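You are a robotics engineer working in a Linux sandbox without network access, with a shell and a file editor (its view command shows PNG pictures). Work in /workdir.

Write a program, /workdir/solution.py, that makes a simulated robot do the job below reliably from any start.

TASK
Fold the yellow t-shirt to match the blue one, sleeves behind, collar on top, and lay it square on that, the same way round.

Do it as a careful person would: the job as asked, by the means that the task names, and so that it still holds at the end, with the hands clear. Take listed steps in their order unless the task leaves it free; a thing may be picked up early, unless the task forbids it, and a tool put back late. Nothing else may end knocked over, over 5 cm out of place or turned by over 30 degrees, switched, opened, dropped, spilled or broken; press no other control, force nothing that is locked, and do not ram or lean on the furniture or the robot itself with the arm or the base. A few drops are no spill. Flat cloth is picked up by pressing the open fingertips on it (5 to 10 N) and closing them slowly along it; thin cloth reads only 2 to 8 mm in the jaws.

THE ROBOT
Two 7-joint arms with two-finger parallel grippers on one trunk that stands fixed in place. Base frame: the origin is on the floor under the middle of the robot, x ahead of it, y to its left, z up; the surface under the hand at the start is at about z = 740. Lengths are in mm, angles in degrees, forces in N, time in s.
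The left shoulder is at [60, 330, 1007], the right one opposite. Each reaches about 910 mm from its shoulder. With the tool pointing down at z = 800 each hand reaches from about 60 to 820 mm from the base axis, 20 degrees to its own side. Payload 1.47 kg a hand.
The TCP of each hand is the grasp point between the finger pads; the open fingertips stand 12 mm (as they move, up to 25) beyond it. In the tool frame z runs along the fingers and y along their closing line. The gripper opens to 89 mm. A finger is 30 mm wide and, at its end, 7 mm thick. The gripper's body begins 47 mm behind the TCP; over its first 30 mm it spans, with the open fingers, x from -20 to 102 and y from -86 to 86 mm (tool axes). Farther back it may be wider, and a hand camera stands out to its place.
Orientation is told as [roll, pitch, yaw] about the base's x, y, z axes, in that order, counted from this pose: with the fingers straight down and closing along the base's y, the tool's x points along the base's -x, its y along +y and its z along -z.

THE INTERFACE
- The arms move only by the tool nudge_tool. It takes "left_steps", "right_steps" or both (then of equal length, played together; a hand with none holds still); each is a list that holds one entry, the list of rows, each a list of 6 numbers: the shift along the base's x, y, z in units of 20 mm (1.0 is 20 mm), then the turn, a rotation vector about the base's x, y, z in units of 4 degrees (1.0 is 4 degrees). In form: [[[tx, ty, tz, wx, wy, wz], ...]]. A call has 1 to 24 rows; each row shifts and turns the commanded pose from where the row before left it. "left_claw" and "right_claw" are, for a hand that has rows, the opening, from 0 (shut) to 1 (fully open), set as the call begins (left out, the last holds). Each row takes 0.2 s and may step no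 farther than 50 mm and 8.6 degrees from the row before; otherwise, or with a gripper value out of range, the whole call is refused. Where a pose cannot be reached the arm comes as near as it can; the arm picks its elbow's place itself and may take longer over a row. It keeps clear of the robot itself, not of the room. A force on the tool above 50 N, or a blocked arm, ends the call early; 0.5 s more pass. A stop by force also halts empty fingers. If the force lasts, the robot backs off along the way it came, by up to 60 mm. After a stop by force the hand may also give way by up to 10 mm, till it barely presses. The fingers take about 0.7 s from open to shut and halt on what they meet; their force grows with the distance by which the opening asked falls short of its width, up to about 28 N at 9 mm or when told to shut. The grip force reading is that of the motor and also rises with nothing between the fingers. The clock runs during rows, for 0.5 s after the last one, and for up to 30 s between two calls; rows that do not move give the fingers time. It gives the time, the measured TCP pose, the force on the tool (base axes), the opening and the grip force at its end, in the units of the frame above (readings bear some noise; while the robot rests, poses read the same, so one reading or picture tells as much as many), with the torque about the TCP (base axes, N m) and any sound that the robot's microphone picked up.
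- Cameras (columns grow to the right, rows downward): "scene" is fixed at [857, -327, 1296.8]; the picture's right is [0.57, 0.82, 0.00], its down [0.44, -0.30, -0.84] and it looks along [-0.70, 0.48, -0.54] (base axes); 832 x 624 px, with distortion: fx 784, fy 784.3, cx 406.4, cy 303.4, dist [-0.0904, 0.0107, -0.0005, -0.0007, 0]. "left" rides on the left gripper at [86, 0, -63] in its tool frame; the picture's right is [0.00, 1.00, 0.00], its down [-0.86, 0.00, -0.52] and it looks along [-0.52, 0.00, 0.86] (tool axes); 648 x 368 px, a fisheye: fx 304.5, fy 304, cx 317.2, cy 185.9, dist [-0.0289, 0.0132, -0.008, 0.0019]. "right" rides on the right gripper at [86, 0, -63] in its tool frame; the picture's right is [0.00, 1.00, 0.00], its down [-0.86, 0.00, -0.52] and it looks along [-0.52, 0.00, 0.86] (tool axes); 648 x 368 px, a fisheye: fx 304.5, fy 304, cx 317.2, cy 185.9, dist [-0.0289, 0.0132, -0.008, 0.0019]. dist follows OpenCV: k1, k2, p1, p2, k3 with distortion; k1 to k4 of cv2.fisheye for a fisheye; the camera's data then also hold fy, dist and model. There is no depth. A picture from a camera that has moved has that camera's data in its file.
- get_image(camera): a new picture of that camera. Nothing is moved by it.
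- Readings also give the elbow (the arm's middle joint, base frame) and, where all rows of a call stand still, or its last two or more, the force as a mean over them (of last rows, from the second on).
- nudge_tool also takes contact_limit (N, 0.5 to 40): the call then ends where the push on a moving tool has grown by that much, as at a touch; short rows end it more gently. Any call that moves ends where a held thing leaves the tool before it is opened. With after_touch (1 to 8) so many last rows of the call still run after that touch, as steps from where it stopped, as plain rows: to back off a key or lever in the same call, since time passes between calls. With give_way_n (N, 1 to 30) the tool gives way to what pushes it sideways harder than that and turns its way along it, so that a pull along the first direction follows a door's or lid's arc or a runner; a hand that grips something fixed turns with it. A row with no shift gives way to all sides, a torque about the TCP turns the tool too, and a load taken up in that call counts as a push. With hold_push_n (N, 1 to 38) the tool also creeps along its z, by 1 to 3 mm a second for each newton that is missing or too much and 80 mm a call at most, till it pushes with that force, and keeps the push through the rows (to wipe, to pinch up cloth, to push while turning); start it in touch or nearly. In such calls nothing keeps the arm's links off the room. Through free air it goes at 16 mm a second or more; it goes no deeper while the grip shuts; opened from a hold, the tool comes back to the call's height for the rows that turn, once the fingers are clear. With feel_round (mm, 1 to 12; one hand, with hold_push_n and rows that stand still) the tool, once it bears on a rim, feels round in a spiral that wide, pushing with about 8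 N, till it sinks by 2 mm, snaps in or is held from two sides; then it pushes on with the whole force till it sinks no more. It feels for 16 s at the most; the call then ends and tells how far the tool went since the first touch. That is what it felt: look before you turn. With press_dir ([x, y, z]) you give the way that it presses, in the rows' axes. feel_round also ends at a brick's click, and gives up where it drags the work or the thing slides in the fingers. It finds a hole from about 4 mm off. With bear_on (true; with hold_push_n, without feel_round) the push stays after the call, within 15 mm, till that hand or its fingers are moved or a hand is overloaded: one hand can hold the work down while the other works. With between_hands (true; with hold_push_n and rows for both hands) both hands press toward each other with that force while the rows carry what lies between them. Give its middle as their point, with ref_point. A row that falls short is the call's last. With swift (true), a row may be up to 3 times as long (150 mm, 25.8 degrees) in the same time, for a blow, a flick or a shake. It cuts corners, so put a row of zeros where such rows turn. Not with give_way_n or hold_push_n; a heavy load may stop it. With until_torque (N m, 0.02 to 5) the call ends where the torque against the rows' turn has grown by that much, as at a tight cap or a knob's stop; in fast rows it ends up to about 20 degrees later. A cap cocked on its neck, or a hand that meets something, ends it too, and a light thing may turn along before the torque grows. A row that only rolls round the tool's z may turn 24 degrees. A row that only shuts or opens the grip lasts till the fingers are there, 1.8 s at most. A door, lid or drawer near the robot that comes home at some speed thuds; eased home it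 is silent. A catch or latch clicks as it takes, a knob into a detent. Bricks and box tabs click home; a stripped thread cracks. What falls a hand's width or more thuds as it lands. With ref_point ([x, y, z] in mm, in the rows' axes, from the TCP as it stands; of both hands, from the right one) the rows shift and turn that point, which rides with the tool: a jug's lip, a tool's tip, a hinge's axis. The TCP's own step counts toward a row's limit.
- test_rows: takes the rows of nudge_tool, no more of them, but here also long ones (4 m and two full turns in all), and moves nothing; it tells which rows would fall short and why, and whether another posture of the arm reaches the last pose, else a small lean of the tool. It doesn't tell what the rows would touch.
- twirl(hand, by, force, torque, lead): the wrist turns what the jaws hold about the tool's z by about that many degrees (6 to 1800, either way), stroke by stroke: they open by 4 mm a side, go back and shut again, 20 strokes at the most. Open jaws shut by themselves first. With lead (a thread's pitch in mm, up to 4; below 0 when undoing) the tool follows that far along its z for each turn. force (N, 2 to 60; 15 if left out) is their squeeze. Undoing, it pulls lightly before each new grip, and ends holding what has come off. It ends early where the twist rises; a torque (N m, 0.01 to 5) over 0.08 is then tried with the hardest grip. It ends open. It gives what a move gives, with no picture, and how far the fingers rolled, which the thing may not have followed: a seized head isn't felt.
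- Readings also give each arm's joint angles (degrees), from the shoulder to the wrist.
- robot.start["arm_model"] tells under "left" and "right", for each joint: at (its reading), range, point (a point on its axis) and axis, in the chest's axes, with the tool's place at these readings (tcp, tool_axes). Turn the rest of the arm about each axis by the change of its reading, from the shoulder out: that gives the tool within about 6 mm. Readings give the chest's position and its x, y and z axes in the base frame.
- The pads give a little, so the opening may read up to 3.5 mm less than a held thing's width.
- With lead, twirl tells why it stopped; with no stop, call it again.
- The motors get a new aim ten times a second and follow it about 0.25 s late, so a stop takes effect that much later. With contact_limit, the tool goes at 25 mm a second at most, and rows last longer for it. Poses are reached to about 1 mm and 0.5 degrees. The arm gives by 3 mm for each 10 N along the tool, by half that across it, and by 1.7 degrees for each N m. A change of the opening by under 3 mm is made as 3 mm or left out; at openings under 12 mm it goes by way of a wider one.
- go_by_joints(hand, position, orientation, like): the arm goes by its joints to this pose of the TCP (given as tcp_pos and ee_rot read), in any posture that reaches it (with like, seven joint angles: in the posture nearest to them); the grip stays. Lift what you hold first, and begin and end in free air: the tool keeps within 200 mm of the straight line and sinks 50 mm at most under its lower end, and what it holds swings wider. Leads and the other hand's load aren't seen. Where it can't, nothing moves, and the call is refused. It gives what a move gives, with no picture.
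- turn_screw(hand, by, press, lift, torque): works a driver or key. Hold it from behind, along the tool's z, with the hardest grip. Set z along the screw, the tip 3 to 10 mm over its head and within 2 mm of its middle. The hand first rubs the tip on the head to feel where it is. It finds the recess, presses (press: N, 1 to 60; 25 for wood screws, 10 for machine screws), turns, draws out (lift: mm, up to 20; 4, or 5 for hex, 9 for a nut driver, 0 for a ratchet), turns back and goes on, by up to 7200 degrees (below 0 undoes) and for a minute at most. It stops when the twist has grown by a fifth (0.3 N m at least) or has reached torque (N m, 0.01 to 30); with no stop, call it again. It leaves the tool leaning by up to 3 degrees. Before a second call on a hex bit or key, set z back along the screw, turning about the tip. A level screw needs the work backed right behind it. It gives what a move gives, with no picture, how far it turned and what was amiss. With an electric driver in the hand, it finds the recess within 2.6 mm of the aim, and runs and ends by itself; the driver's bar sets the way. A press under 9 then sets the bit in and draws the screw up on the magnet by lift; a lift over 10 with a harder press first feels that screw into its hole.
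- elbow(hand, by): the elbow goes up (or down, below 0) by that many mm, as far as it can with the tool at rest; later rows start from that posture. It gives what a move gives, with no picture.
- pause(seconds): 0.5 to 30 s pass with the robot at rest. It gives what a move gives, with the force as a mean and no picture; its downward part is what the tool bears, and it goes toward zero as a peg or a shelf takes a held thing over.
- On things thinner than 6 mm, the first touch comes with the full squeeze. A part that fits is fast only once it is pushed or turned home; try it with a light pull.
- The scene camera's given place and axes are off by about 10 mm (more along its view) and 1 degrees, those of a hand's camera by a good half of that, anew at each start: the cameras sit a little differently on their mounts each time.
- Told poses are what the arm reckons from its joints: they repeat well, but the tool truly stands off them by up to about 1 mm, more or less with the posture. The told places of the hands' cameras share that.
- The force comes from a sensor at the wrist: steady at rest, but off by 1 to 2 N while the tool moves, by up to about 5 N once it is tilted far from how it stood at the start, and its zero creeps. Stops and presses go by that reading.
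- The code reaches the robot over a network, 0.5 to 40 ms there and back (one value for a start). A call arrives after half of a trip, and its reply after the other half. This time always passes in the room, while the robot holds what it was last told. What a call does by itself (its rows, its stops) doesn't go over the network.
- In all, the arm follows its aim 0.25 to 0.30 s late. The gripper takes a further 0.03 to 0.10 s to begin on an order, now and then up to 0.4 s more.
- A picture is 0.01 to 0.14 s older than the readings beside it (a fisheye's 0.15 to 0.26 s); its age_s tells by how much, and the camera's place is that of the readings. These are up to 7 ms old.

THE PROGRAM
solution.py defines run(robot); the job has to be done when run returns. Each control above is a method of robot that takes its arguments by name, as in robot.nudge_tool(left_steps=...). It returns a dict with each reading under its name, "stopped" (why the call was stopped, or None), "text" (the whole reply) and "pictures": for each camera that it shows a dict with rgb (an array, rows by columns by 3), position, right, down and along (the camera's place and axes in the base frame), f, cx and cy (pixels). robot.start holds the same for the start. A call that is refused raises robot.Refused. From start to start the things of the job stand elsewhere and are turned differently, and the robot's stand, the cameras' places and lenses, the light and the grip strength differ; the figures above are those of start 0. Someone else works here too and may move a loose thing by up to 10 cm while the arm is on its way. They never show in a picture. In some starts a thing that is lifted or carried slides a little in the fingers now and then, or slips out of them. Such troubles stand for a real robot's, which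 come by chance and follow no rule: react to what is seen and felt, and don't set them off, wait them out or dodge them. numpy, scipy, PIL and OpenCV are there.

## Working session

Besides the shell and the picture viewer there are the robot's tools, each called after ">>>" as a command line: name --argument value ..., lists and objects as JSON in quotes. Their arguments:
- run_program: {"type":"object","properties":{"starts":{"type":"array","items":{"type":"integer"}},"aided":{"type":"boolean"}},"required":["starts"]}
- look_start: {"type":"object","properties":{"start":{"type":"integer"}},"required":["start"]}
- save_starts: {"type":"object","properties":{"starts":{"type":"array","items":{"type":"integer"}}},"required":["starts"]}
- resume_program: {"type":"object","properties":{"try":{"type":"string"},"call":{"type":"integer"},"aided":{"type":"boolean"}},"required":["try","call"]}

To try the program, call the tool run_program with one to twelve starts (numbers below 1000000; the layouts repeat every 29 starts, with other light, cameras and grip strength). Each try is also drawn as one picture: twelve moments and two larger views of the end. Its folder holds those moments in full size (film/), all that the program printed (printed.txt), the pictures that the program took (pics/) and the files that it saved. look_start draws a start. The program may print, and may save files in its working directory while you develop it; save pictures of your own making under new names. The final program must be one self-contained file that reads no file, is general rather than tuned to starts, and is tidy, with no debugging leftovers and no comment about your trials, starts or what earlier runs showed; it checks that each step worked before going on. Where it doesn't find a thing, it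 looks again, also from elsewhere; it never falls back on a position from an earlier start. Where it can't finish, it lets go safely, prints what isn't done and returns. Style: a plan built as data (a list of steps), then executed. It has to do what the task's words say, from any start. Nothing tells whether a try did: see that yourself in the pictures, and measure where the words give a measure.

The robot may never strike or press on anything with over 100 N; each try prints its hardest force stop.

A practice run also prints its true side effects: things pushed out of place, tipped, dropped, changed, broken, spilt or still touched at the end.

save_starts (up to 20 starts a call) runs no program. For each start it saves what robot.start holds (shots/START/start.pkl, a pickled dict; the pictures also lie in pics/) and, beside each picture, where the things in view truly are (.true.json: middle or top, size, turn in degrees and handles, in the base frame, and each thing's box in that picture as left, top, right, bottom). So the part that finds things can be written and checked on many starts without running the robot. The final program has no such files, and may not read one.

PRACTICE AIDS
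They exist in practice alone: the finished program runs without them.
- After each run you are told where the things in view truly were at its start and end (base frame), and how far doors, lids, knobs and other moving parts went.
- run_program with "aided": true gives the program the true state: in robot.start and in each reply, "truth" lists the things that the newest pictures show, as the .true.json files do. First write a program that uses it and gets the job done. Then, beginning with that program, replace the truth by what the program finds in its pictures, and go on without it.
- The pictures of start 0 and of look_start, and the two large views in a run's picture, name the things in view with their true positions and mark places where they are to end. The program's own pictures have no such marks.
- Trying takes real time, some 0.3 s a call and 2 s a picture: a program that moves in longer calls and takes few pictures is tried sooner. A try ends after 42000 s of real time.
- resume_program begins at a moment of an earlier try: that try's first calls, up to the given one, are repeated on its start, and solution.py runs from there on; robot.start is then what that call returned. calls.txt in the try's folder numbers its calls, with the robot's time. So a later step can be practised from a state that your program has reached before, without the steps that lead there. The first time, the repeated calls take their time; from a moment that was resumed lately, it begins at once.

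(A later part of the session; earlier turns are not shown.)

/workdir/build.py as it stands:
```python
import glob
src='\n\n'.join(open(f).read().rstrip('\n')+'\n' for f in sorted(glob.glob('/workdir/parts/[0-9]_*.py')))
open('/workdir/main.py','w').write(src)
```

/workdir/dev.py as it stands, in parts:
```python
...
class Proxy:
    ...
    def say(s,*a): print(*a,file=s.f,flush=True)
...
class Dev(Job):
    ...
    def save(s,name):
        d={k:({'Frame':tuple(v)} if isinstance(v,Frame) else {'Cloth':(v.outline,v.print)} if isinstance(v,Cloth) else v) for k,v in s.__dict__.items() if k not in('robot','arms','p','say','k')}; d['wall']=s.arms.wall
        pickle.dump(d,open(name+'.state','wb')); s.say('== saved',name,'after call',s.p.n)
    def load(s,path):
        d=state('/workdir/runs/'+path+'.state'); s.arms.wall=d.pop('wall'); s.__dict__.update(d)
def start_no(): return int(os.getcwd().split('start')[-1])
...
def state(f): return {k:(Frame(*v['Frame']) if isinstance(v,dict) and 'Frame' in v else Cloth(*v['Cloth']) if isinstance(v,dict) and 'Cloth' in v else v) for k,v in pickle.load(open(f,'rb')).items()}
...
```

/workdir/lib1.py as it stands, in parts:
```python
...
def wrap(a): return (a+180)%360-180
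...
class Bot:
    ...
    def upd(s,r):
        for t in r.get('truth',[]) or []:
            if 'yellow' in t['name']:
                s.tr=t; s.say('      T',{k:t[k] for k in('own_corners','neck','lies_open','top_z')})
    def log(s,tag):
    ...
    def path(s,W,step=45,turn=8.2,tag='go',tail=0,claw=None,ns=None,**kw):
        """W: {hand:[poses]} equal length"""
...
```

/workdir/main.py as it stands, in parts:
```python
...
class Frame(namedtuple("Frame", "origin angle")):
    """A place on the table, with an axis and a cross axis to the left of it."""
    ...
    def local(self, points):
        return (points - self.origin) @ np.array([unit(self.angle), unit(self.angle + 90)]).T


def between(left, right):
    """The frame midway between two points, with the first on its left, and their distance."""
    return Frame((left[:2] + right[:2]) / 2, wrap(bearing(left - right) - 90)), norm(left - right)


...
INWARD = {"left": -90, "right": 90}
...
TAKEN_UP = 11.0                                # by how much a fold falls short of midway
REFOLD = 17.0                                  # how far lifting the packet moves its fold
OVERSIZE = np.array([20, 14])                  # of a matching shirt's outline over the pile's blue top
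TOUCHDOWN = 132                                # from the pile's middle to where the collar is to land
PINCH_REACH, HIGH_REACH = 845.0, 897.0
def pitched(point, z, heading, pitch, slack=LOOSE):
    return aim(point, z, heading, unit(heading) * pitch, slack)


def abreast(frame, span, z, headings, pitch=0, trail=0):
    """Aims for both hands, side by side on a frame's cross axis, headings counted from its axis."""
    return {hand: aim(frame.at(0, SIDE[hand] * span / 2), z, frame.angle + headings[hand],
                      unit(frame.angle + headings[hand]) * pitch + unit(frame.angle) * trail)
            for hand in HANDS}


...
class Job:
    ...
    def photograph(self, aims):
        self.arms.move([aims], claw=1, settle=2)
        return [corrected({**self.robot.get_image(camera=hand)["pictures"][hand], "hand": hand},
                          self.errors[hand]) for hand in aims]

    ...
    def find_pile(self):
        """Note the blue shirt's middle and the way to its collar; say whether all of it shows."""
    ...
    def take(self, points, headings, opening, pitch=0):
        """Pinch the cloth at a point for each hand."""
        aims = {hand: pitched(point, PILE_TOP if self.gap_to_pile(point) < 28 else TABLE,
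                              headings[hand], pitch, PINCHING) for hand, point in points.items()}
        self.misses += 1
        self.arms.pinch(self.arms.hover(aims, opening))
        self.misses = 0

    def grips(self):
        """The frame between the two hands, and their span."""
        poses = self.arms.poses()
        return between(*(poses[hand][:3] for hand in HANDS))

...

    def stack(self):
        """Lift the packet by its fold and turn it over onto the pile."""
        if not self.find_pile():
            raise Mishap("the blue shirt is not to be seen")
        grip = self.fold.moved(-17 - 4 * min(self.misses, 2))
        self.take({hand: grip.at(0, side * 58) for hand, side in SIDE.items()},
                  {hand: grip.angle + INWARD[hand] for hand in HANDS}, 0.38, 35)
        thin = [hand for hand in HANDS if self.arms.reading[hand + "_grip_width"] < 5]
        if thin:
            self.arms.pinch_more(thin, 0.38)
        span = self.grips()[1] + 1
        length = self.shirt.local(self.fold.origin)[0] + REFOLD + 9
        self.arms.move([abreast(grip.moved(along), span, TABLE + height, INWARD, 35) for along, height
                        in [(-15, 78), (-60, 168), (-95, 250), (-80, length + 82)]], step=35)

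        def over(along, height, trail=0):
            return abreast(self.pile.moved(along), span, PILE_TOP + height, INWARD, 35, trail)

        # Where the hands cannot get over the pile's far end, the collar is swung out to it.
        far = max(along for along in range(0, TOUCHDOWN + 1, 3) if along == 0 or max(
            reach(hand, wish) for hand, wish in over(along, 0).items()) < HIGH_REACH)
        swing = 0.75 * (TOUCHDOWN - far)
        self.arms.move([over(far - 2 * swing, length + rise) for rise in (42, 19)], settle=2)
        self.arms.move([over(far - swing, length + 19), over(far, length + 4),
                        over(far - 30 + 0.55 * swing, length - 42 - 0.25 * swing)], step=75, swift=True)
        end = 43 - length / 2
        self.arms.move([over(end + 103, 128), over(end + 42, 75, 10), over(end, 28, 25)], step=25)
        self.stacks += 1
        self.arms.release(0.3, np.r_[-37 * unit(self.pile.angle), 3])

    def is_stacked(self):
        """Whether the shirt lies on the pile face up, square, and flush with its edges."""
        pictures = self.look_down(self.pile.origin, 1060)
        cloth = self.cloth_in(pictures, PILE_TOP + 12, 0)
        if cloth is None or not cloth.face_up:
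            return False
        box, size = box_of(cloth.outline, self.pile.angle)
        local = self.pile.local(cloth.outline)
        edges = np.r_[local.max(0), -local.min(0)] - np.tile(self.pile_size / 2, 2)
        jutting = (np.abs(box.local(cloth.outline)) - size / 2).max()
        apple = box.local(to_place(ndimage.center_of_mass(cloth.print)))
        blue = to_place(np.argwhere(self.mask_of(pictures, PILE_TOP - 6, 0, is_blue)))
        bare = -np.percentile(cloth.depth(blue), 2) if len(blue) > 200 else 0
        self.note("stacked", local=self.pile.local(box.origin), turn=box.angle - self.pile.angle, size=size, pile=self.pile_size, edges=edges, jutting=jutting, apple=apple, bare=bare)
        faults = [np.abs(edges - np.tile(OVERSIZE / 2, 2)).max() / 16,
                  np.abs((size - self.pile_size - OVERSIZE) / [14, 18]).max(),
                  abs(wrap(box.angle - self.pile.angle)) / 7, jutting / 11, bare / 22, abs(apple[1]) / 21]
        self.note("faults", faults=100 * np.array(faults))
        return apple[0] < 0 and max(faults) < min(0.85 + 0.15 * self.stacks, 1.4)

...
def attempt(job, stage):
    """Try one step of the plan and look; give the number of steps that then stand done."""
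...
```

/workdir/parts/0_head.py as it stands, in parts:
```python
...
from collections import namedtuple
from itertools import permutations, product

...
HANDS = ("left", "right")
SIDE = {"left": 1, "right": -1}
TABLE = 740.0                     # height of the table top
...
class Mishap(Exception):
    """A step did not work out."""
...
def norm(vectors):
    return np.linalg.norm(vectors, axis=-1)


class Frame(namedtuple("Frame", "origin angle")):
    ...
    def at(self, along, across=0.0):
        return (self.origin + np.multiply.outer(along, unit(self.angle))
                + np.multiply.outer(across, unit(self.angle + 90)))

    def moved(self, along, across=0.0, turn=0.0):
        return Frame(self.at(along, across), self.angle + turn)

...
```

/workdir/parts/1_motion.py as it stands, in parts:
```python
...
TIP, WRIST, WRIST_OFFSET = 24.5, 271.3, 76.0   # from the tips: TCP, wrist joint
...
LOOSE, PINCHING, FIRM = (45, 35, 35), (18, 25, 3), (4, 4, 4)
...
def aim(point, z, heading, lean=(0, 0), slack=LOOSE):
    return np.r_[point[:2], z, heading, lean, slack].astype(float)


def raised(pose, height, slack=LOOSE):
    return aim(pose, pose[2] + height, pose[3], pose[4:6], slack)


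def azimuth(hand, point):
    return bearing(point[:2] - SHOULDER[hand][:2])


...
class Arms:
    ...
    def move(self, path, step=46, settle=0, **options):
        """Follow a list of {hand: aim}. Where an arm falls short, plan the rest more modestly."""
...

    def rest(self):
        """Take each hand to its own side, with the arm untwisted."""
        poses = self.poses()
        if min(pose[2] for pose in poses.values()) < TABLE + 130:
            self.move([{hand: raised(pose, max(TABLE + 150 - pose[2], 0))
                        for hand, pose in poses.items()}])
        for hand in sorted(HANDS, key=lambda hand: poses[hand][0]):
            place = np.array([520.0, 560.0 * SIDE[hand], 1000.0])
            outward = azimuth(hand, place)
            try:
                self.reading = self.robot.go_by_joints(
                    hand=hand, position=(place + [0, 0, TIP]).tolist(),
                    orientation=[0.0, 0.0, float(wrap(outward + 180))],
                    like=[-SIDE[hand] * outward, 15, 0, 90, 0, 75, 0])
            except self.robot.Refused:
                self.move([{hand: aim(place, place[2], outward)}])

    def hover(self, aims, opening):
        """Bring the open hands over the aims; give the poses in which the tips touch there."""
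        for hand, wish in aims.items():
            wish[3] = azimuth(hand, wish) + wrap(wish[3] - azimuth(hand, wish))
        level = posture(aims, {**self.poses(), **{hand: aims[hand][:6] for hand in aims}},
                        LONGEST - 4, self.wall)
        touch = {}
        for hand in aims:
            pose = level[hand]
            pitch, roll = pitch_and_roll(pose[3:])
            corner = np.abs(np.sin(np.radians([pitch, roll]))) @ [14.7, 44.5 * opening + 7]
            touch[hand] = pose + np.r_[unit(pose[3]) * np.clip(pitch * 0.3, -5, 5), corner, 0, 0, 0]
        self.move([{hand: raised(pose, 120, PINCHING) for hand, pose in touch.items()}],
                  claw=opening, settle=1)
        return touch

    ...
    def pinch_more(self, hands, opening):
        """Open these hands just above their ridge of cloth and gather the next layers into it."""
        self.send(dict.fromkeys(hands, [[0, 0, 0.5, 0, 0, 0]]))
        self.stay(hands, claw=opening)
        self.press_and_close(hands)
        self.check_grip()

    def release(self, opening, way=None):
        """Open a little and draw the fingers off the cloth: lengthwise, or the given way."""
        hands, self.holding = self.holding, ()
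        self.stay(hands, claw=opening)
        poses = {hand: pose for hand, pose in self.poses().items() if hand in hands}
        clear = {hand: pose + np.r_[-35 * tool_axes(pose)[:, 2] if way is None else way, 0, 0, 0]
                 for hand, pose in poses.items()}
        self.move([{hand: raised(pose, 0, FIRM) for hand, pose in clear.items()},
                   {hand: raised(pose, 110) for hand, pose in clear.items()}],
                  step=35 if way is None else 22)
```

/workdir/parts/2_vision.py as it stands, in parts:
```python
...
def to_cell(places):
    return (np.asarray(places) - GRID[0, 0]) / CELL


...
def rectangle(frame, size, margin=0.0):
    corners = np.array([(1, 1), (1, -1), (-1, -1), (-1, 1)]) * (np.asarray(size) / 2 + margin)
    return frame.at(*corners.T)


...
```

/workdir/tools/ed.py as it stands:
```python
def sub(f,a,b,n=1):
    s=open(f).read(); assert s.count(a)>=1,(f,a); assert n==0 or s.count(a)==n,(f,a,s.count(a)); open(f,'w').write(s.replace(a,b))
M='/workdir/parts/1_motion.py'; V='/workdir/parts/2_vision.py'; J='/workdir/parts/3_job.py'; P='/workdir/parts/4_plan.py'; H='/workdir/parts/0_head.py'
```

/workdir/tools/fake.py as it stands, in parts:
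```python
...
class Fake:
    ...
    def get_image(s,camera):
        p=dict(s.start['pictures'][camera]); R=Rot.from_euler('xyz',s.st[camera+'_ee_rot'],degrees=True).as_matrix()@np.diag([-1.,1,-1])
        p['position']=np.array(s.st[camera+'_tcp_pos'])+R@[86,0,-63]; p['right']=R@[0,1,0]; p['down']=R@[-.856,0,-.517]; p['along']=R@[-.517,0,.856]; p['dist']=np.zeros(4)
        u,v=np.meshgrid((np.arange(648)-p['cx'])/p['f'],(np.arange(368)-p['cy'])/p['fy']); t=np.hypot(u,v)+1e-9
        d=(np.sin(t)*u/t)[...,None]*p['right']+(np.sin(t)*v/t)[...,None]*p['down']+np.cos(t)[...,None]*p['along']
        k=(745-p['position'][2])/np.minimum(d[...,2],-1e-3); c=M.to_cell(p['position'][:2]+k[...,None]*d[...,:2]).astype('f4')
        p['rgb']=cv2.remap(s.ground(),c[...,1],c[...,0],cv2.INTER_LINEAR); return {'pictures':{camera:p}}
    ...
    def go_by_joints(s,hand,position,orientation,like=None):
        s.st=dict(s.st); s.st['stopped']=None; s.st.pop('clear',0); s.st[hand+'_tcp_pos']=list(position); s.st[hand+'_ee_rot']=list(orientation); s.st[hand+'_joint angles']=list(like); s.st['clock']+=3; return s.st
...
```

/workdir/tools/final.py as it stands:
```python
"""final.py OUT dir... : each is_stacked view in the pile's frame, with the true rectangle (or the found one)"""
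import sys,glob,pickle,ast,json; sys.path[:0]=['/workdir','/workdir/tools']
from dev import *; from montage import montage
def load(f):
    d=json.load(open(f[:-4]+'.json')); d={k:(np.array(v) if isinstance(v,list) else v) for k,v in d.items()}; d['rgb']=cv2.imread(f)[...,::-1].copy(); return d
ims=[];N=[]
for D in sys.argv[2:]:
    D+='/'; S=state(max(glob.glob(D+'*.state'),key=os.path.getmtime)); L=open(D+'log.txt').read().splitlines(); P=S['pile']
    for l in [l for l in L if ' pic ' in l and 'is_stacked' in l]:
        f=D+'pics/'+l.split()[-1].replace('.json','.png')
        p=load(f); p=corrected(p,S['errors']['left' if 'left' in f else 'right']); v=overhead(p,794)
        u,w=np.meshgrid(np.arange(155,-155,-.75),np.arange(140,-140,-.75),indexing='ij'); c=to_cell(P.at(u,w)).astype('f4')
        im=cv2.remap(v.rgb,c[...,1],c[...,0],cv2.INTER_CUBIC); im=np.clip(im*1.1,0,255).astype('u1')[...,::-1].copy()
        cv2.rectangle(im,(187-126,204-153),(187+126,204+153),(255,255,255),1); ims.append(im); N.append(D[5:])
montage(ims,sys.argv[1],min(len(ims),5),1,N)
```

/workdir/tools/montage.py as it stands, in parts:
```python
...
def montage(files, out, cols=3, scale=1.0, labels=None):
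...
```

```bash
cd /workdir && cat > tools/final2.py <<'EOF'
"""final2.py OUT dir... : like final.py, from the seen pickles"""
import sys,glob,re; sys.path[:0]=['/workdir','/workdir/tools']
from dev import *; from montage import montage
ims=[];N=[]
for D in sys.argv[2:]:
    D+='/'; S=state(max(glob.glob(D+'*.state'),key=lambda f:int(f.split('_')[-1][:-6]))); L=open(D+'log.txt').read().splitlines(); P=S['pile']
    for i,l in enumerate(L):
        if 'NOTE stacked' in l:
            d=pickle.load(open(D+L[i-1].split()[0]+'.pkl','rb'))
            u,w=np.meshgrid(np.arange(155,-155,-1),np.arange(140,-140,-1),indexing='ij'); c=to_cell(P.at(u,w)).astype('f4')
            im=cv2.remap(d['im'],c[...,1],c[...,0],cv2.INTER_CUBIC)[...,::-1].copy()
            cv2.rectangle(im,(140-94,152-114),(140+94,152+114),(255,255,255),1); ims.append(im); N.append(D[5:])
montage(ims,sys.argv[1],min(len(ims),6),1,N)
EOF
python3 tools/final2.py /tmp/a.png runs/026_start{91,89,105,111,95}; for s in 91 95 105; do grep "stack/" runs/026_start$s/log.txt | grep -v pic | tail -9 | cut -c1-150; done
```

```text
#167 [2573 367.4] stack/take/pinch/move | 574 393 759 -116 -16 -34 F1 w34.0 J-34,47,20,-138 | 529 298 759 64 16 33 F2 w34.0 J38,58,18,-7 
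#168 [2604 368.5] stack/take/pinch/press_and_close | 575 393 758 -116 -16 -34 F5 w34.0 J-34,48,20,-138 | 529 298 757 65 16 34 F4 w34.0 J38,58,18,-7 
#169 [2750 374.3] stack/take/pinch/press_and_close | 575 393 757 -115 -16 -33 F7 w6.9 J-34,48,20,-138 | 528 299 756 65 16 34 F7 w7.6 J38,58,18,-7 
#170 [2817 377.1] stack/move | 501 427 1062 -116 -16 -33 F-1 w6.4 J-43,22,22,-133 | 456 330 1060 65 16 33 F-0 w6.9 J44,32,21,-1 
#172 [2886 380.7] stack/move | 710 6 1044 -105 1 -41 F-1 w6.4 J0,45,29,-90 | 664 -89 1045 64 16 33 F0 w6.9 J-6,15,22,-64 
#174 [2923 382.7] stack/move | 682 18 983 -110 -8 -36 F-1 w6.4 J0,49,28,-94 | 637 -76 983 64 16 33 F0 w6.9 J-6,13,24,-71 
#176 [3005 386.2] stack/move | 519 97 808 -118 4 -44 F0 w6.4 J-30,23,45,-155 | 473 2 808 67 37 25 F0 w6.9 J91,22,-47,-174 
#178 [3033 387.4] stack/release | 518 97 808 -118 4 -44 F-0 w26.5 J-30,23,45,-155 | 473 2 808 67 37 25 F0 w26.9 J91,22,-47,-174 
#179 [3053 390.3] stack/release/move | 485 113 921 -118 4 -44 F-1 w26.5 J-39,-5,48,-148 | 440 17 920 67 37 25 F0 w26.9 J134,8,-81,-154 
#157 [1991 321.6] stack/take/pinch/move | 489 51 759 -86 3 -37 F2 w33.1 J0,23,25,-124 | 496 -56 759 94 -3 37 F1 w34.0 J-4,26,26,-122 
#158 [2020 322.8] stack/take/pinch/press_and_close | 489 52 757 -86 3 -37 F5 w33.6 J-1,23,25,-124 | 496 -56 756 94 -3 37 F6 w34.4 J-4,26,26,-122 
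#159 [2073 324.5] stack/take/pinch/press_and_close | 489 51 756 -86 3 -37 F6 w5.5 J-1,24,26,-124 | 497 -55 756 94 -3 37 F7 w7.6 J-4,26,26,-123 
#160 [2148 327.3] stack/move | 408 46 1066 -86 3 -37 F-1 w5.2 J-1,-24,20,-84 | 415 -62 1064 94 -3 37 F-1 w7.2 J-6,-20,20,-93 
#162 [2226 330.9] stack/move | 620 -315 1045 -77 20 -46 F-1 w5.2 J35,50,23,-37 | 628 -422 1046 94 -2 35 F-1 w7.2 J-24,35,1,-114 
#164 [2256 332.2] stack/move | 590 -317 985 -81 11 -40 F-1 w5.2 J35,53,23,-38 | 598 -424 985 94 -2 35 F-1 w7.2 J-24,27,0,-122 
#166 [2348 335.6] stack/move | 408 -330 809 -88 26 -36 F-0 w5.2 J75,44,-14,-16 | 416 -437 808 96 20 39 F0 w7.2 J-54,6,13,-175 
#168 [2380 336.8] stack/release | 408 -330 809 -88 26 -36 F-1 w27.1 J75,44,-14,-16 | 416 -437 808 96 20 39 F-0 w25.9 J-54,6,13,-175 
#169 [2411 339.0] stack/release/move | 371 -332 921 -88 26 -36 F-1 w27.1 J85,30,-21,-15 | 378 -439 921 96 20 40 F0 w25.9 J-160,34,117,-140 
#166 [2136 335.8] stack/take/pinch/move | 561 53 759 -85 3 -37 F1 w33.5 J-7,33,30,-110 | 571 -54 758 96 -3 37 F-0 w34.1 J-8,37,29,-111 
#167 [2160 336.9] stack/take/pinch/press_and_close | 562 53 757 -85 3 -37 F4 w34.1 J-7,34,30,-110 | 571 -54 755 96 -4 37 F7 w34.1 J-8,38,28,-111 
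#168 [2196 338.2] stack/take/pinch/press_and_close | 562 52 757 -85 3 -37 F7 w7.2 J-8,34,30,-110 | 572 -54 756 96 -4 37 F7 w5.6 J-8,38,28,-111 
#169 [2263 341.0] stack/move | 481 47 1071 -84 3 -37 F0 w6.8 J-12,-12,28,-84 | 490 -61 1070 95 -4 37 F-2 w5.2 J-16,-4,30,-93 
#171 [2334 344.0] stack/move | 596 -257 1052 -103 3 -43 F-0 w6.4 J24,48,32,-66 | 551 -353 1052 65 15 32 F-1 w4.8 J-30,-4,10,-96 
#173 [2382 346.0] stack/move | 695 -303 978 -88 30 -54 F-1 w6.4 J30,63,29,-64 | 649 -399 978 65 15 32 F-1 w4.8 J-32,19,14,-97 
#175 [2472 348.8] stack/move | 565 -241 810 -116 6 -44 F2 w6.4 J14,56,41,-90 | 518 -339 808 67 37 25 F0 w4.8 J-31,3,22,-168 
#177 [2500 350.0] stack/release | 565 -240 808 -116 6 -44 F1 w26.4 J13,56,41,-91 | 519 -339 808 67 37 25 F-1 w26.8 J-31,3,22,-168 
#178 [2535 351.9] stack/release/move | 532 -225 921 -116 6 -44 F0 w26.4 J7,40,46,-84 | 485 -323 921 69 34 27 F-1 w26.8 J-31,-23,19,-134 
```

View /tmp/a.png

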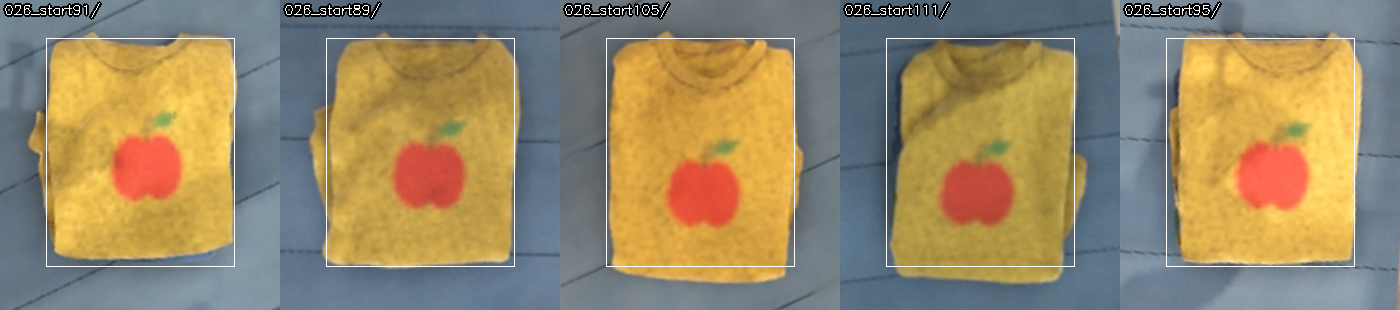

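View /workdir/runs/026_start95/film.png

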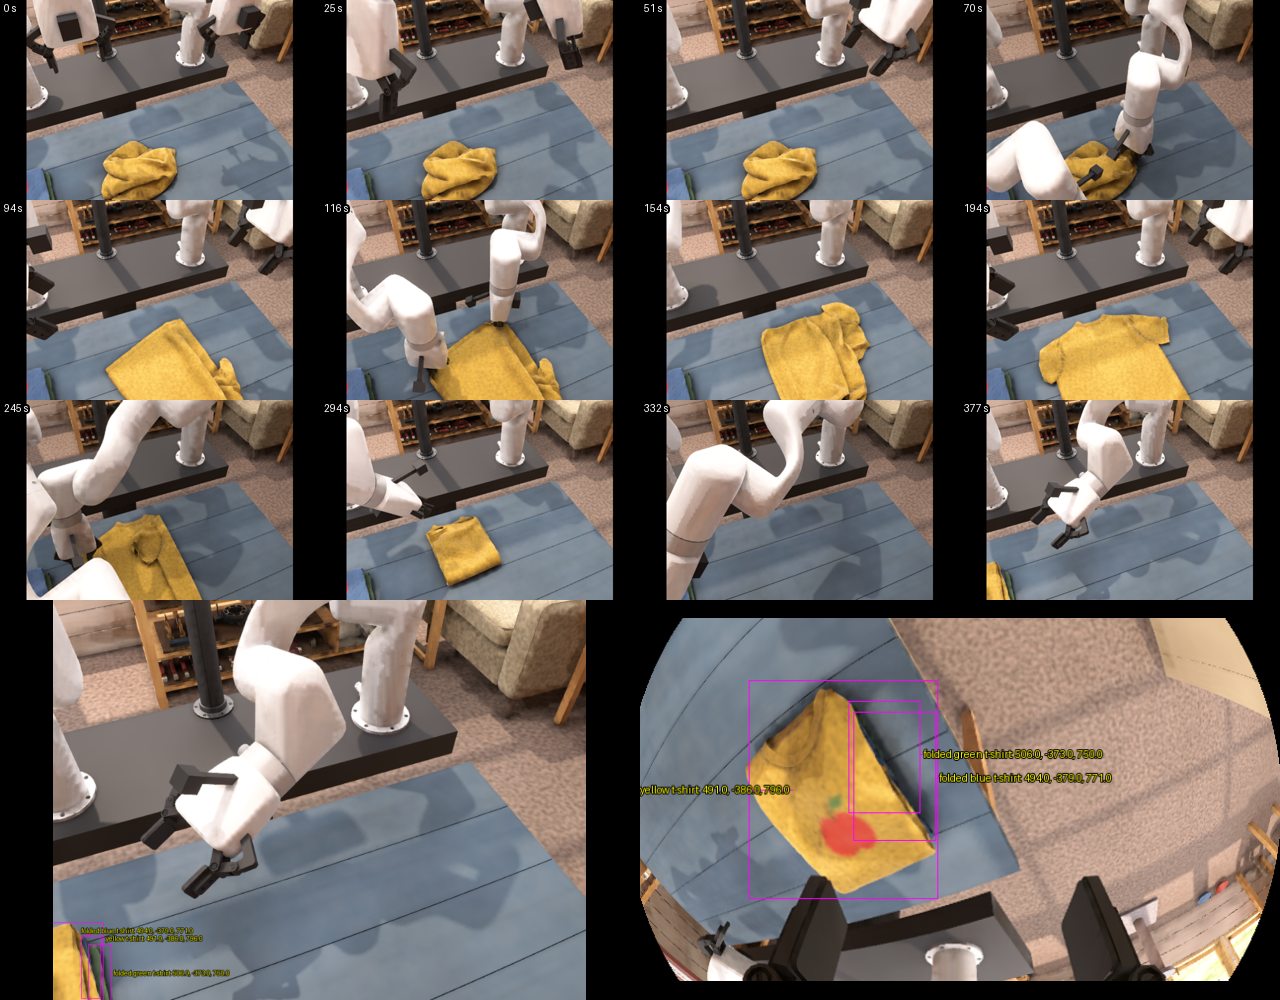

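```bash
cd /workdir && cat > tools/corners.py <<'EOF'
"""hem corners (along, across, z) through the stages, in the shirt's frame"""
import sys,re,ast,glob; sys.path.insert(0,'/workdir')
from main import *
def R(a): return ','.join(str(int(round(v))) for v in a)
for d in sys.argv[1:]:
    T=None; out=[]; F=None; hang=0; w=[]; strip=None
    for l in open(d+'/log.txt'):
        if 'TRUE' in l and 'yellow' in l:
            T=ast.literal_eval(l.split('TRUE ')[1])
            if hang in(1,4) and 'own_corners' in T: out.append(('hang ' if hang==1 else 'end ')+R([G.local(np.array(o[:2]))[1] for o in T['own_corners']]))
            if hang==4: break
        if 'press_and_close' in l: pw=re.findall(r'w([\d.]+)',l)
        if 'stack/move' in l and '|' in l:
            hang+=1; G=between(*[np.array(x.split()[:3],float) for x in l.split('|')[1:3]])[0]
            if hang==1: out.append('w'+'/'.join(pw))
        m=re.search(r'NOTE (folded|packet) frame=\[(.*?), (.*?)\]@(\S+)',l)
        if m and T:
            O=np.array(T['own_corners'])[:2]
            if m[1]=='folded':
                F=Frame(np.array([float(m[2]),float(m[3])]),float(m[4])); W=[ast.literal_eval(x) for x in re.findall(r'(?:left|right)=(\[.*?\])',l)]
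                out=[f'W {W[0][1]+W[1][1]},{W[0][4]+W[1][4]},{W[0][7]+W[1][7]} strip '+' '.join(R([*F.local(o[:2]),o[2]-740]) for o in O)]
            elif F is not None: out.append('w'+'/'.join(pw)+' pack '+' '.join(R([*F.local(o[:2]),o[2]-740]) for o in O))
    if hang: print(d[5:].replace('start',''),' | '.join(out))
EOF
python3 tools/corners.py runs/02[2356]_*
```

```text
022_1 W 173,178,161 strip 422,22,19 411,-35,13 | w5.5/5.3 pack -5,16,2 7,-39,6 | w7.2/6.7 | hang 53,-54,-43,34 | end 53,-65,-46,29
022_11 W 180,178,155 strip 420,31,12 411,-39,17 | w3.6/4.0 pack -8,23,2 -14,-26,2 | w8.9/7.6 | hang 51,-28,-53,-20 | end 53,-42,-58,-21
022_17 W 171,173,161 strip 407,46,16 420,-33,15 | w3.2/4.1 pack 10,48,6 -4,-39,3 | w7.6/7.6 | hang 83,-38,-36,9 | end 82,-48,-45,11
022_18 W 189,191,164 strip 410,59,21 416,-36,19 | w2.0/4.0 pack 36,64,7 -10,-35,2 | w6.4/6.4 | hang 100,-71,4,42 | end 88,-86,11,42
022_22 W 184,184,159 strip 419,30,15 412,-41,18 | w4.8/3.5 pack -3,21,2 3,-34,3 | w7.7/4.5 | hang 55,-60,-54,-25 | end 58,-54,-52,-23
022_6 W 184,173,154 strip 428,13,21 417,-28,21 | w3.6/5.2 pack -9,9,0 0,-32,3 | w7.2/6.8 | hang 54,-51,-12,26 | end 43,-72,-24,25
023_32 W 181,182,155 strip 412,22,19 410,-21,24 | w3.2/4.0 pack 8,27,6 12,-42,3 | w6.0/6.8 | hang 61,-42,-30,-8 | end 47,-38,-26,-11
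023_33 W 169,162,158 strip 420,33,30 399,-22,15 | w2.9/3.2 pack -8,31,10 14,-18,4 | w6.8/6.8 | hang 72,-22,-43,35 | end 86,-30,-51,36
023_47 W 172,174,157 strip 426,22,11 418,-25,20 | w3.2/2.4 pack -8,27,2 4,-24,2 | w6.8/5.2 | hang 68,-60,53,26 | end 70,-83,44,16
023_53 W 164,165,150 strip 421,12,21 423,-20,19 | w4.8/3.2 pack -7,9,2 -6,-22,2 | w7.2/6.4 | hang 49,-31,-40,44 | end 43,-47,-39,42
025_61 W 171,168,148 strip 423,19,24 402,-24,16 | w3.1/3.1 pack -1,27,2 -3,-12,2 | w6.8/7.2 | hang 52,-14,-48,49 | end 32,-31,-46,50
025_63 W 164,167,158 strip 424,18,10 418,-13,21 | w4.0/4.0 pack -10,12,2 -5,-13,2 | w6.8/6.8 | hang 43,-31,-54,9 | end 51,-36,-50,11
025_76 W 172,170,150 strip 420,11,20 416,-25,18 | w3.6/3.1 pack -5,6,2 2,-27,2 | w8.4/7.6 | hang 43,-22,-30,-32 | end 39,-33,-32,-36
025_82 W 184,172,150 strip 427,17,22 410,-14,24 | w3.6/4.8 pack 4,11,2 18,-21,3 | w7.2/7.2 | hang 93,-36,-30,-35 | end 76,-38,-23,-15
026_105 W 170,168,146 strip 409,11,25 414,-39,26 | w3.2/4.0 pack 49,6,17 34,-54,11 | w7.2/5.6 | hang 40,-50,-26,32 | end 39,-58,-26,22
026_111 W 171,168,149 strip 424,23,19 415,-20,25 | w3.6/4.4 pack 43,10,4 38,-14,3 | w7.2/6.0 | hang 34,-54,-39,26 | end 19,-90,-27,17
026_89 W 175,171,150 strip 412,5,12 418,-14,21 | w4.4/5.2 pack 48,26,6 34,-21,3 | w6.8/8.1 | hang 66,-30,-40,32 | end 86,-38,-49,11
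026_91 W 165,163,150 strip 415,5,14 413,-15,19 | w3.2/3.7 pack 38,16,9 38,-17,3 | w6.9/7.6 | hang 77,-38,-46,22 | end 112,-52,-37,26
026_95 W 173,169,156 strip 420,12,17 419,-19,25 | w3.6/2.4 pack 35,14,4 30,-27,16 | w5.5/7.6 | hang 38,-50,-33,-31 | end 36,-68,-35,-47
```

```bash
cd /workdir; for d in 026_start91 026_start89 026_start104 025_start62 022_start17 025_start65; do echo $d $(grep "^table" runs/$d/log.txt | sed 's/.*work//'); grep "fold_side/fold_over/\(take/pinch/press\|release \)" runs/$d/log.txt | grep -v "w3[0-9].*w3[0-9]" | cut -d'|' -f2- | sed 's/J[-0-9,]*//g' | uniq; done; grep saved runs/026_start{91,89,105,111,95}/log.txt runs/025_start82/log.txt | grep "s3\|s4"
```

```text
026_start91 Frame(origin=array([362., 420.]), angle=-25)
 556 537 744 -26 0 0 F4 w32.9  | 520 -560 1000 -27 0 0 F0 w88.8  
 557 536 744 -27 0 0 F7 w5.3  | 520 -560 1000 -27 0 0 F0 w88.8  
 486 368 756 -18 13 32 F-1 w26.5  | 520 -560 1000 -27 0 0 F1 w88.8  
 770 337 744 -26 2 -1 F4 w32.0  | 521 -558 1000 -27 0 0 F1 w88.8  
 771 336 744 -26 3 -1 F7 w6.0  | 521 -559 1000 -27 0 0 F0 w88.8  
 731 274 754 -37 18 30 F-1 w26.9  | 521 -558 1000 -27 0 0 F1 w88.8  
 661 125 743 -26 0 0 F7 w4.4  | 394 200 747 -26 15 -6 F6 w4.8  
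 704 218 755 -25 -11 -33 F0 w26.9  | 478 365 757 28 40 11 F4 w26.5  
026_start89 Frame(origin=array([359., 280.]), angle=-15)
 510 428 745 -13 0 0 F5 w32.0  | 520 -559 1000 -27 0 0 F0 w88.8  
 511 427 745 -13 1 0 F8 w4.8  | 520 -559 1000 -27 0 0 F0 w88.8  
 482 252 757 -4 5 35 F0 w26.4  | 521 -559 1000 -27 0 0 F0 w88.8  
 762 290 744 -13 0 -1 F4 w32.0  | 520 -559 1000 -26 0 0 F0 w88.8  
 763 289 744 -13 1 0 F8 w4.4  | 520 -559 1000 -26 0 0 F0 w88.8  
 740 211 755 -16 9 34 F0 w26.0  | 520 -560 1000 -26 0 0 F0 w88.8  
 712 50 744 -13 9 -3 F7 w2.9  | 436 74 745 -9 8 1 F8 w4.0  
 732 154 755 -5 6 -47 F2 w26.8  | 467 227 756 -18 -5 0 F0 w26.8  
026_start104 Frame(origin=array([284., 440.]), angle=-20)
 461 573 745 -21 0 0 F4 w32.3  | 520 -560 1000 -27 0 0 F0 w88.7  
 462 573 745 -22 0 0 F8 w3.1  | 520 -560 1000 -27 0 0 F0 w88.7  
 400 385 755 -13 8 34 F-0 w27.2  | 520 -560 1000 -27 0 0 F0 w88.7  
 667 428 744 -21 0 0 F6 w32.0  | 520 -560 1000 -26 0 0 F0 w88.7  
 667 427 744 -21 0 0 F6 w2.4  | 520 -560 1000 -26 0 0 F0 w88.7  
 655 319 756 9 3 34 F1 w26.5  | 520 -560 1000 -26 0 0 F0 w88.7  
 599 167 745 -22 0 0 F7 w4.8  | 322 213 744 -23 0 1 F8 w3.7  
 635 262 756 -22 -14 -33 F1 w26.5  | 396 395 763 30 49 10 F2 w26.5  
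025_start62 Frame(origin=array([360.5, 420. ]), angle=-25)
 559 557 745 -30 0 0 F5 w32.8  | 520 -560 1000 -27 0 0 F-0 w88.8  
 560 556 745 -30 0 0 F6 w4.4  | 520 -560 1000 -27 0 0 F-0 w88.8  
 480 396 756 -22 15 32 F1 w26.8  | 520 -560 1000 -27 0 0 F0 w88.8  
 754 390 743 -30 0 0 F4 w32.0  | 522 -558 1000 -27 0 0 F0 w88.8  
 755 390 743 -30 0 0 F7 w3.2  | 522 -558 1000 -27 0 0 F-0 w88.8  
 716 284 755 -9 11 33 F2 w26.8  | 522 -558 1000 -27 0 0 F0 w88.8  
 634 140 743 -31 2 0 F7 w3.6  | 383 250 744 -31 7 -4 F8 w4.4  
 694 243 755 -31 -14 -31 F-0 w26.4  | 467 392 755 24 38 18 F2 w26.0  
022_start17 Frame(origin=array([281., 440.]), angle=-20)
 441 569 744 -14 0 0 F2 w32.1  | 520 -560 1000 -27 0 0 F-0 w88.8  
 441 569 743 -14 0 0 F7 w32.1  | 519 -560 1000 -27 0 0 F-0 w88.8  
 442 569 744 -15 0 0 F7 w4.8  | 519 -560 1000 -27 0 0 F-0 w88.8  
 403 374 756 -7 7 34 F-0 w26.5  | 520 -560 1000 -27 0 0 F0 w88.8  
 675 425 744 -14 0 0 F2 w32.1  | 520 -560 1000 -27 0 0 F-0 w88.8  
 676 424 744 -14 0 0 F6 w32.1  | 520 -560 1000 -26 0 0 F-0 w88.8  
 677 423 744 -15 1 0 F7 w4.8  | 520 -560 1000 -26 0 0 F-0 w88.8  
 665 345 756 1 4 35 F-0 w26.5  | 520 -560 1000 -27 0 0 F-0 w88.3  
 626 176 743 -14 0 0 F6 w5.2  | 351 213 745 -14 1 1 F6 w4.3  
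 643 247 756 -14 3 -34 F0 w26.0  | 385 343 755 19 30 -1 F0 w26.5  
025_start65 Frame(origin=array([345.5, 200. ]), angle=-5)
 751 308 744 -8 0 0 F7 w2.8  | 490 377 755 20 41 17 F7 w6.0  
 735 195 754 -7 9 30 F0 w26.8  | 469 226 753 -28 10 34 F3 w26.8  
 717 41 744 -5 4 0 F7 w3.6  | 442 40 746 -5 2 1 F7 w4.8  
 726 158 756 -8 -4 -42 F2 w26.0  | 454 181 756 -1 -14 -5 F0 w26.4  
runs/026_start91/log.txt:== saved s3_4 after call 144
runs/026_start91/log.txt:== saved s4_5 after call 160
runs/026_start89/log.txt:== saved s3_4 after call 146
runs/026_start89/log.txt:== saved s4_5 after call 161
runs/026_start105/log.txt:== saved s3_4 after call 144
runs/026_start105/log.txt:== saved s4_5 after call 159
runs/026_start111/log.txt:== saved s3_4 after call 145
runs/026_start111/log.txt:== saved s4_5 after call 160
runs/026_start95/log.txt:== saved s3_4 after call 135
runs/026_start95/log.txt:== saved s4_5 after call 150
runs/025_start82/log.txt:== saved s3_4 after call 145
runs/025_start82/log.txt:== saved s4_5 after call 160
```

```bash
cd /workdir && cat > /tmp/e2.py <<'EOF'
import sys; sys.path.insert(0,'/workdir/tools')
from ed import *
sub(J,'REFOLD = 17.0 ','REFOLD = 21.0 '); sub(J,'np.array([20, 14])','np.array([14, 13])'); sub(J,'TOUCHDOWN = 132','TOUCHDOWN = 120')
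sub(J,'REFOLD + 9','REFOLD + 5'); sub(J,'end = 43 - length','end = 38 - length')
sub(J,'''    def stack(self):
        """Lift the packet by its fold and turn it over onto the pile."""
        if not self.find_pile():
            raise Mishap("the blue shirt is not to be seen")
        grip''','''    def lift_packet(self, length):
        """Pinch the packet just inside its fold and lift it till it hangs free."""
        grip''')
sub(J,'''        length = self.shirt.local(self.fold.origin)[0] + REFOLD + 5
''','')
sub(J,'''length + 82)]], step=35)

        def over''','''length + 82)]], step=35)

    def lay_on_pile(self, length):
        """Set the hanging collar down at the pile's far end and draw the packet over the pile."""
        span = self.grips()[1]

        def over''')
sub(J,'''    def is_stacked(self):''','''    def stack(self):
        """Lift the packet by its fold and turn it over onto the pile."""
        if not self.find_pile():
            raise Mishap("the blue shirt is not to be seen")
        length = self.shirt.local(self.fold.origin)[0] + REFOLD + 5
        self.lift_packet(length)
        self.lay_on_pile(length)

    def is_stacked(self):''')
# robust retreat
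sub(H,'from itertools','from contextlib import suppress\nfrom itertools')
s=open(M).read(); a=s.index('    def rest(self):'); b=s.index('    def hover')
s=s[:a]+'''    def rest(self):
        """Take each hand to its own side, with the arm untwisted."""
        poses = self.poses()
        if min(pose[2] for pose in poses.values()) < TABLE + 130:
            with suppress(Mishap):
                self.move([{hand: raised(pose, max(TABLE + 150 - pose[2], 0))
                            for hand, pose in poses.items()}])
        away = sorted(HANDS, key=lambda hand: poses[hand][0])
        for _ in range(3):
            away = [hand for hand in away if not self.go_home(hand)]
        if away:
            raise Mishap(f"the {away[0]} arm is hemmed in")

    def go_home(self, hand):
        """Go by the joints; failing that, edge toward home, and say that it is not reached."""
        place = np.array([520.0, 560.0 * SIDE[hand], 1000.0])
        outward = azimuth(hand, place)
        with suppress(self.robot.Refused):
            self.reading = self.robot.go_by_joints(
                hand=hand, position=(place + [0, 0, TIP]).tolist(),
                orientation=[0.0, 0.0, float(wrap(outward + 180))],
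                like=[-SIDE[hand] * outward, 15, 0, 90, 0, 75, 0])
        pose = self.poses()[hand]
        if norm(pose[:3] - place) < 40:
            return True
        with suppress(Mishap):
            self.move([{hand: aim(place, max(pose[2], TABLE + 150), outward)},
                       {hand: aim(place, place[2], outward)}])
        return False

'''+s[b:]; open(M,'w').write(s)
sub(M,'''        self.move([{hand: raised(pose, 0, FIRM) for hand, pose in clear.items()},
                   {hand: raised(pose, 110) for hand, pose in clear.items()}],
                  step=35 if way is None else 22)''','''        with suppress(Mishap):
            self.move([{hand: raised(pose, 0, FIRM) for hand, pose in clear.items()},
                       {hand: raised(pose, 110) for hand, pose in clear.items()}],
                      step=35 if way is None else 22)''')
EOF
python3 /tmp/e2.py && python3 build.py && python3 tools/t1.py 4 && cat > solution.py <<'EOF'
import sys; sys.path.insert(0,'/workdir')
from dev import *
class X(Dev):
    def peek(s,tag):
        r=s.p.r.get_image(camera='scene'); s.p.n+=1; T=r.get('truth') or []; T=T.get('things',[]) if isinstance(T,dict) else T
        G=s.grips()[0]; z=s.arms.poses()['left'][2]
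        for t in T:
            if 'own_corners' in t: s.say('PEEK',tag,*[np.round([*G.local(np.array(o[:2])),o[2]-z]).astype(int).tolist() for o in t['own_corners']+[t['neck']]])
    def lift_packet(s,length):
        grip = s.fold.moved(-17)
        s.take({hand: grip.at(0, side * 58) for hand, side in SIDE.items()},{hand: grip.angle + INWARD[hand] for hand in HANDS}, 0.38, 35)
        thin = [hand for hand in HANDS if s.arms.reading[hand + "_grip_width"] < 5]
        if thin: s.arms.pinch_more(thin, 0.38)
        span = s.grips()[1] + 1; s.peek('pinch')
        for along, height in [(-15, 78), (-60, 168), (-95, 250), (-80, length + 82)]:
            s.arms.move([abreast(grip.moved(along), span, TABLE + height, INWARD, 35)], step=35); s.peek(int(height))
def run(robot):
    n=start_no(); j=X(robot); j.p.extra=('stack/lay_on_pile/move',); j.load(f"{'025' if n==82 else '026'}_start{n}/s3_4")
    for stage in (3,4):
        new=attempt(j,stage); j.say('STAGE',stage,'->',new); print(stage,'->',new,end='; '); j.save(f's{new}_{stage}')
        if new!=stage+1: break
    j.photograph({'left':pitched(j.pile.at(-60,210),900,j.pile.angle-75,70)})
EOF
```

```text
4 table 349 pile [566.  18.] -28 work Frame(origin=array([359., 420.]), angle=-25) 17
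False
39
```

>>> resume_program --try "026_start91" --call 144 --aided true

```text
start 91: the program ran to its end; ended at 430 s after 62 calls; force stops 0; side effects: none; picture: runs/027_start91/film.png
truly, at the start (base frame, mm): yellow t-shirt middle [552.0, 238.0, 766.0], its own corners (two of the hem, then the upper outer ends) [[569.0, 228.0, 741.0], [542.0, 290.0, 741.0], [525.0, 329.0, 745.0], [608.0, 156.0, 741.0]], the middle of its top edge [566.0, 351.0, 741.0], 24% lying open; folded blue t-shirt middle [570.0, 16.0, 771.0], turned -118.0 degrees; folded green t-shirt middle [579.0, 19.0, 750.0], turned -121.0 degrees
truly, at the end (base frame, mm): yellow t-shirt middle [579.0, 11.0, 793.0], its own corners (two of the hem, then the upper outer ends) [[689.0, 62.0, 774.0], [617.0, -64.0, 786.0], [576.0, -45.0, 804.0], [655.0, 17.0, 785.0]], the middle of its top edge [659.0, -76.0, 763.0], 32% lying open; folded blue t-shirt middle [570.0, 16.0, 771.0], turned -118.0 degrees; folded green t-shirt middle [579.0, 19.0, 750.0], turned -121.0 degrees
3 -> 4; 4 -> 0;
```

>>> resume_program --try "026_start89" --call 146 --aided true

```text
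start 89: the program ran to its end; ended at 421 s after 62 calls; force stops 0; side effects: none; picture: runs/028_start89/film.png
truly, at the start (base frame, mm): yellow t-shirt middle [601.0, 139.0, 766.0], its own corners (two of the hem, then the upper outer ends) [[617.0, 128.0, 741.0], [598.0, 192.0, 741.0], [585.0, 232.0, 745.0], [647.0, 52.0, 741.0]], the middle of its top edge [629.0, 250.0, 741.0], 24% lying open; folded blue t-shirt middle [584.0, -102.0, 771.0], turned -90.0 degrees; folded green t-shirt middle [594.0, -100.0, 750.0], turned -93.0 degrees
truly, at the end (base frame, mm): yellow t-shirt middle [566.0, -108.0, 797.0], its own corners (two of the hem, then the upper outer ends) [[607.0, 21.0, 755.0], [654.0, -155.0, 786.0], [616.0, -150.0, 794.0], [584.0, -80.0, 787.0]], the middle of its top edge [693.0, -127.0, 783.0], 29% lying open; folded blue t-shirt middle [584.0, -102.0, 771.0], turned -90.0 degrees; folded green t-shirt middle [594.0, -100.0, 750.0], turned -93.0 degrees
3 -> 4; 4 -> 0;
```

```bash
cd /workdir && ls -l --time-style=full-iso runs/027_start91/{s4_3.state,log.txt} runs/028_start89/{s4_3.state,log.txt} | cut -c30-; for d in 027_start91 028_start89; do grep -h "PEEK\|NOTE packet\|NOTE stacked\|saved s4" runs/$d/log.txt; grep "lift_packet\|take" runs/$d/log.txt | grep press | tail -1 | cut -c1-200; done; python3 - <<'EOF'
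import sys,glob; sys.path[:0]=['/workdir','/workdir/tools']
import cv2; from montage import montage
ims=[];N=[]
for d in('027_start91','028_start89'):
    F=sorted(glob.glob(f'runs/{d}/pics/*scene.png')); print([f.split('/')[-1] for f in F])
    for f in F[-9:-4]: ims.append(cv2.imread(f)); N.append(f[-14:])
montage(ims,'/tmp/a.png',5,.4,N)
EOF
```

```text
274 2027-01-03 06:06:15.011250106 +0000 runs/027_start91/log.txt
252 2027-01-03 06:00:31.080985886 +0000 runs/027_start91/s4_3.state
982 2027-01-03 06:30:01.339186051 +0000 runs/028_start89/log.txt
332 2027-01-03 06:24:33.690699495 +0000 runs/028_start89/s4_3.state
   NOTE packet frame=[464.0, 385.0]@-27.0 size=[208, 170] local=[106, 1] fold=[207, 210, 209] widths=[[82, 83, 83, 85], [83, 85, 83, 83]] hem=[2, 8, 8]
== saved s4_3 after call 16
PEEK pinch [-172, 23, -8] [-172, -12, -12] [-69, -34, -7] [-69, 26, 6] [-178, -5, -14]
PEEK 78 [-158, 22, -68] [-158, -13, -71] [-53, -35, -64] [-55, 27, -52] [-164, -6, -73]
PEEK 168 [-67, 12, -163] [-73, -19, -164] [-1, -41, -100] [-11, 21, -105] [-78, -14, -166]
PEEK 250 [-32, 107, -199] [-29, -38, -194] [4, -50, -121] [-33, 44, -169] [10, -28, -223]
PEEK 316 [-28, 102, -200] [-21, -42, -193] [9, -52, -119] [-26, 38, -174] [22, -31, -221]
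   NOTE stacked local=[11, 3] turn=-7 size=[215, 210] pile=[218, 176] edges=[11, 22, -12, 20] jutting=8 apple=[-24, -25] bare=16
   NOTE packet frame=[579.0, 15.0]@-33.5 size=[216, 207] local=[381, -271] fold=[479, 479, 479] widths=[[0, 0, 0, 0], [0, 0, 0, 0]] hem=[100, 100, 100]
#25 [ 239 369.8] stack/take/pinch/press_and_close | 565 394 756 -117 -17 -33 F8 w5.5 J-34,46,20,-140 | 518 299 757 63 17 33 F7 w8.1 J40,57,15,-2 
   NOTE packet frame=[459.0, 250.0]@-11.0 size=[214, 178] local=[106, 5] fold=[208, 213, 213] widths=[[82, 87, 87, 90], [90, 88, 88, 88]] hem=[-1, 5, 11]
== saved s4_3 after call 16
PEEK pinch [-163, 12, -10] [-183, -24, -14] [-90, -36, -5] [-64, 30, 3] [-177, -11, -14]
PEEK 78 [-147, 16, -70] [-169, -18, -73] [-74, -35, -64] [-48, 34, -53] [-161, -6, -73]
PEEK 168 [-40, 29, -162] [-72, -22, -166] [-13, -42, -111] [-11, 32, -93] [-66, -11, -166]
PEEK 250 [-21, 71, -181] [-9, -46, -198] [-5, -46, -125] [-13, 23, -103] [7, -22, -208]
PEEK 320 [-24, 71, -181] [-11, -47, -197] [-6, -47, -124] [-15, 23, -101] [5, -24, -206]
   NOTE stacked local=[-1, -5] turn=-6 size=[239, 192] pile=[217, 177] edges=[7, 20, 8, 21] jutting=18 apple=[-39, -11] bare=21
   NOTE packet frame=[579.0, -107.0]@-5.5 size=[239, 188] local=[306, -314] fold=[378, 371, 363] widths=[[0, 0, 0, 80], [0, 0, 0, 89]] hem=[100, 100, 100]
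#25 [ 231 363.0] stack/take/pinch/press_and_close | 558 285 756 -101 -7 -37 F6 w6.4 J-26,34,18,-131 | 537 182 757 79 7 37 F7 w6.4 J16,49,33,-61 
['207_scene.png', '209_scene.png', '211_scene.png', '213_scene.png', '215_scene.png', '217_scene.png', '219_scene.png', '221_scene.png']
['209_scene.png', '211_scene.png', '213_scene.png', '215_scene.png', '217_scene.png', '219_scene.png', '221_scene.png', '223_scene.png']
```

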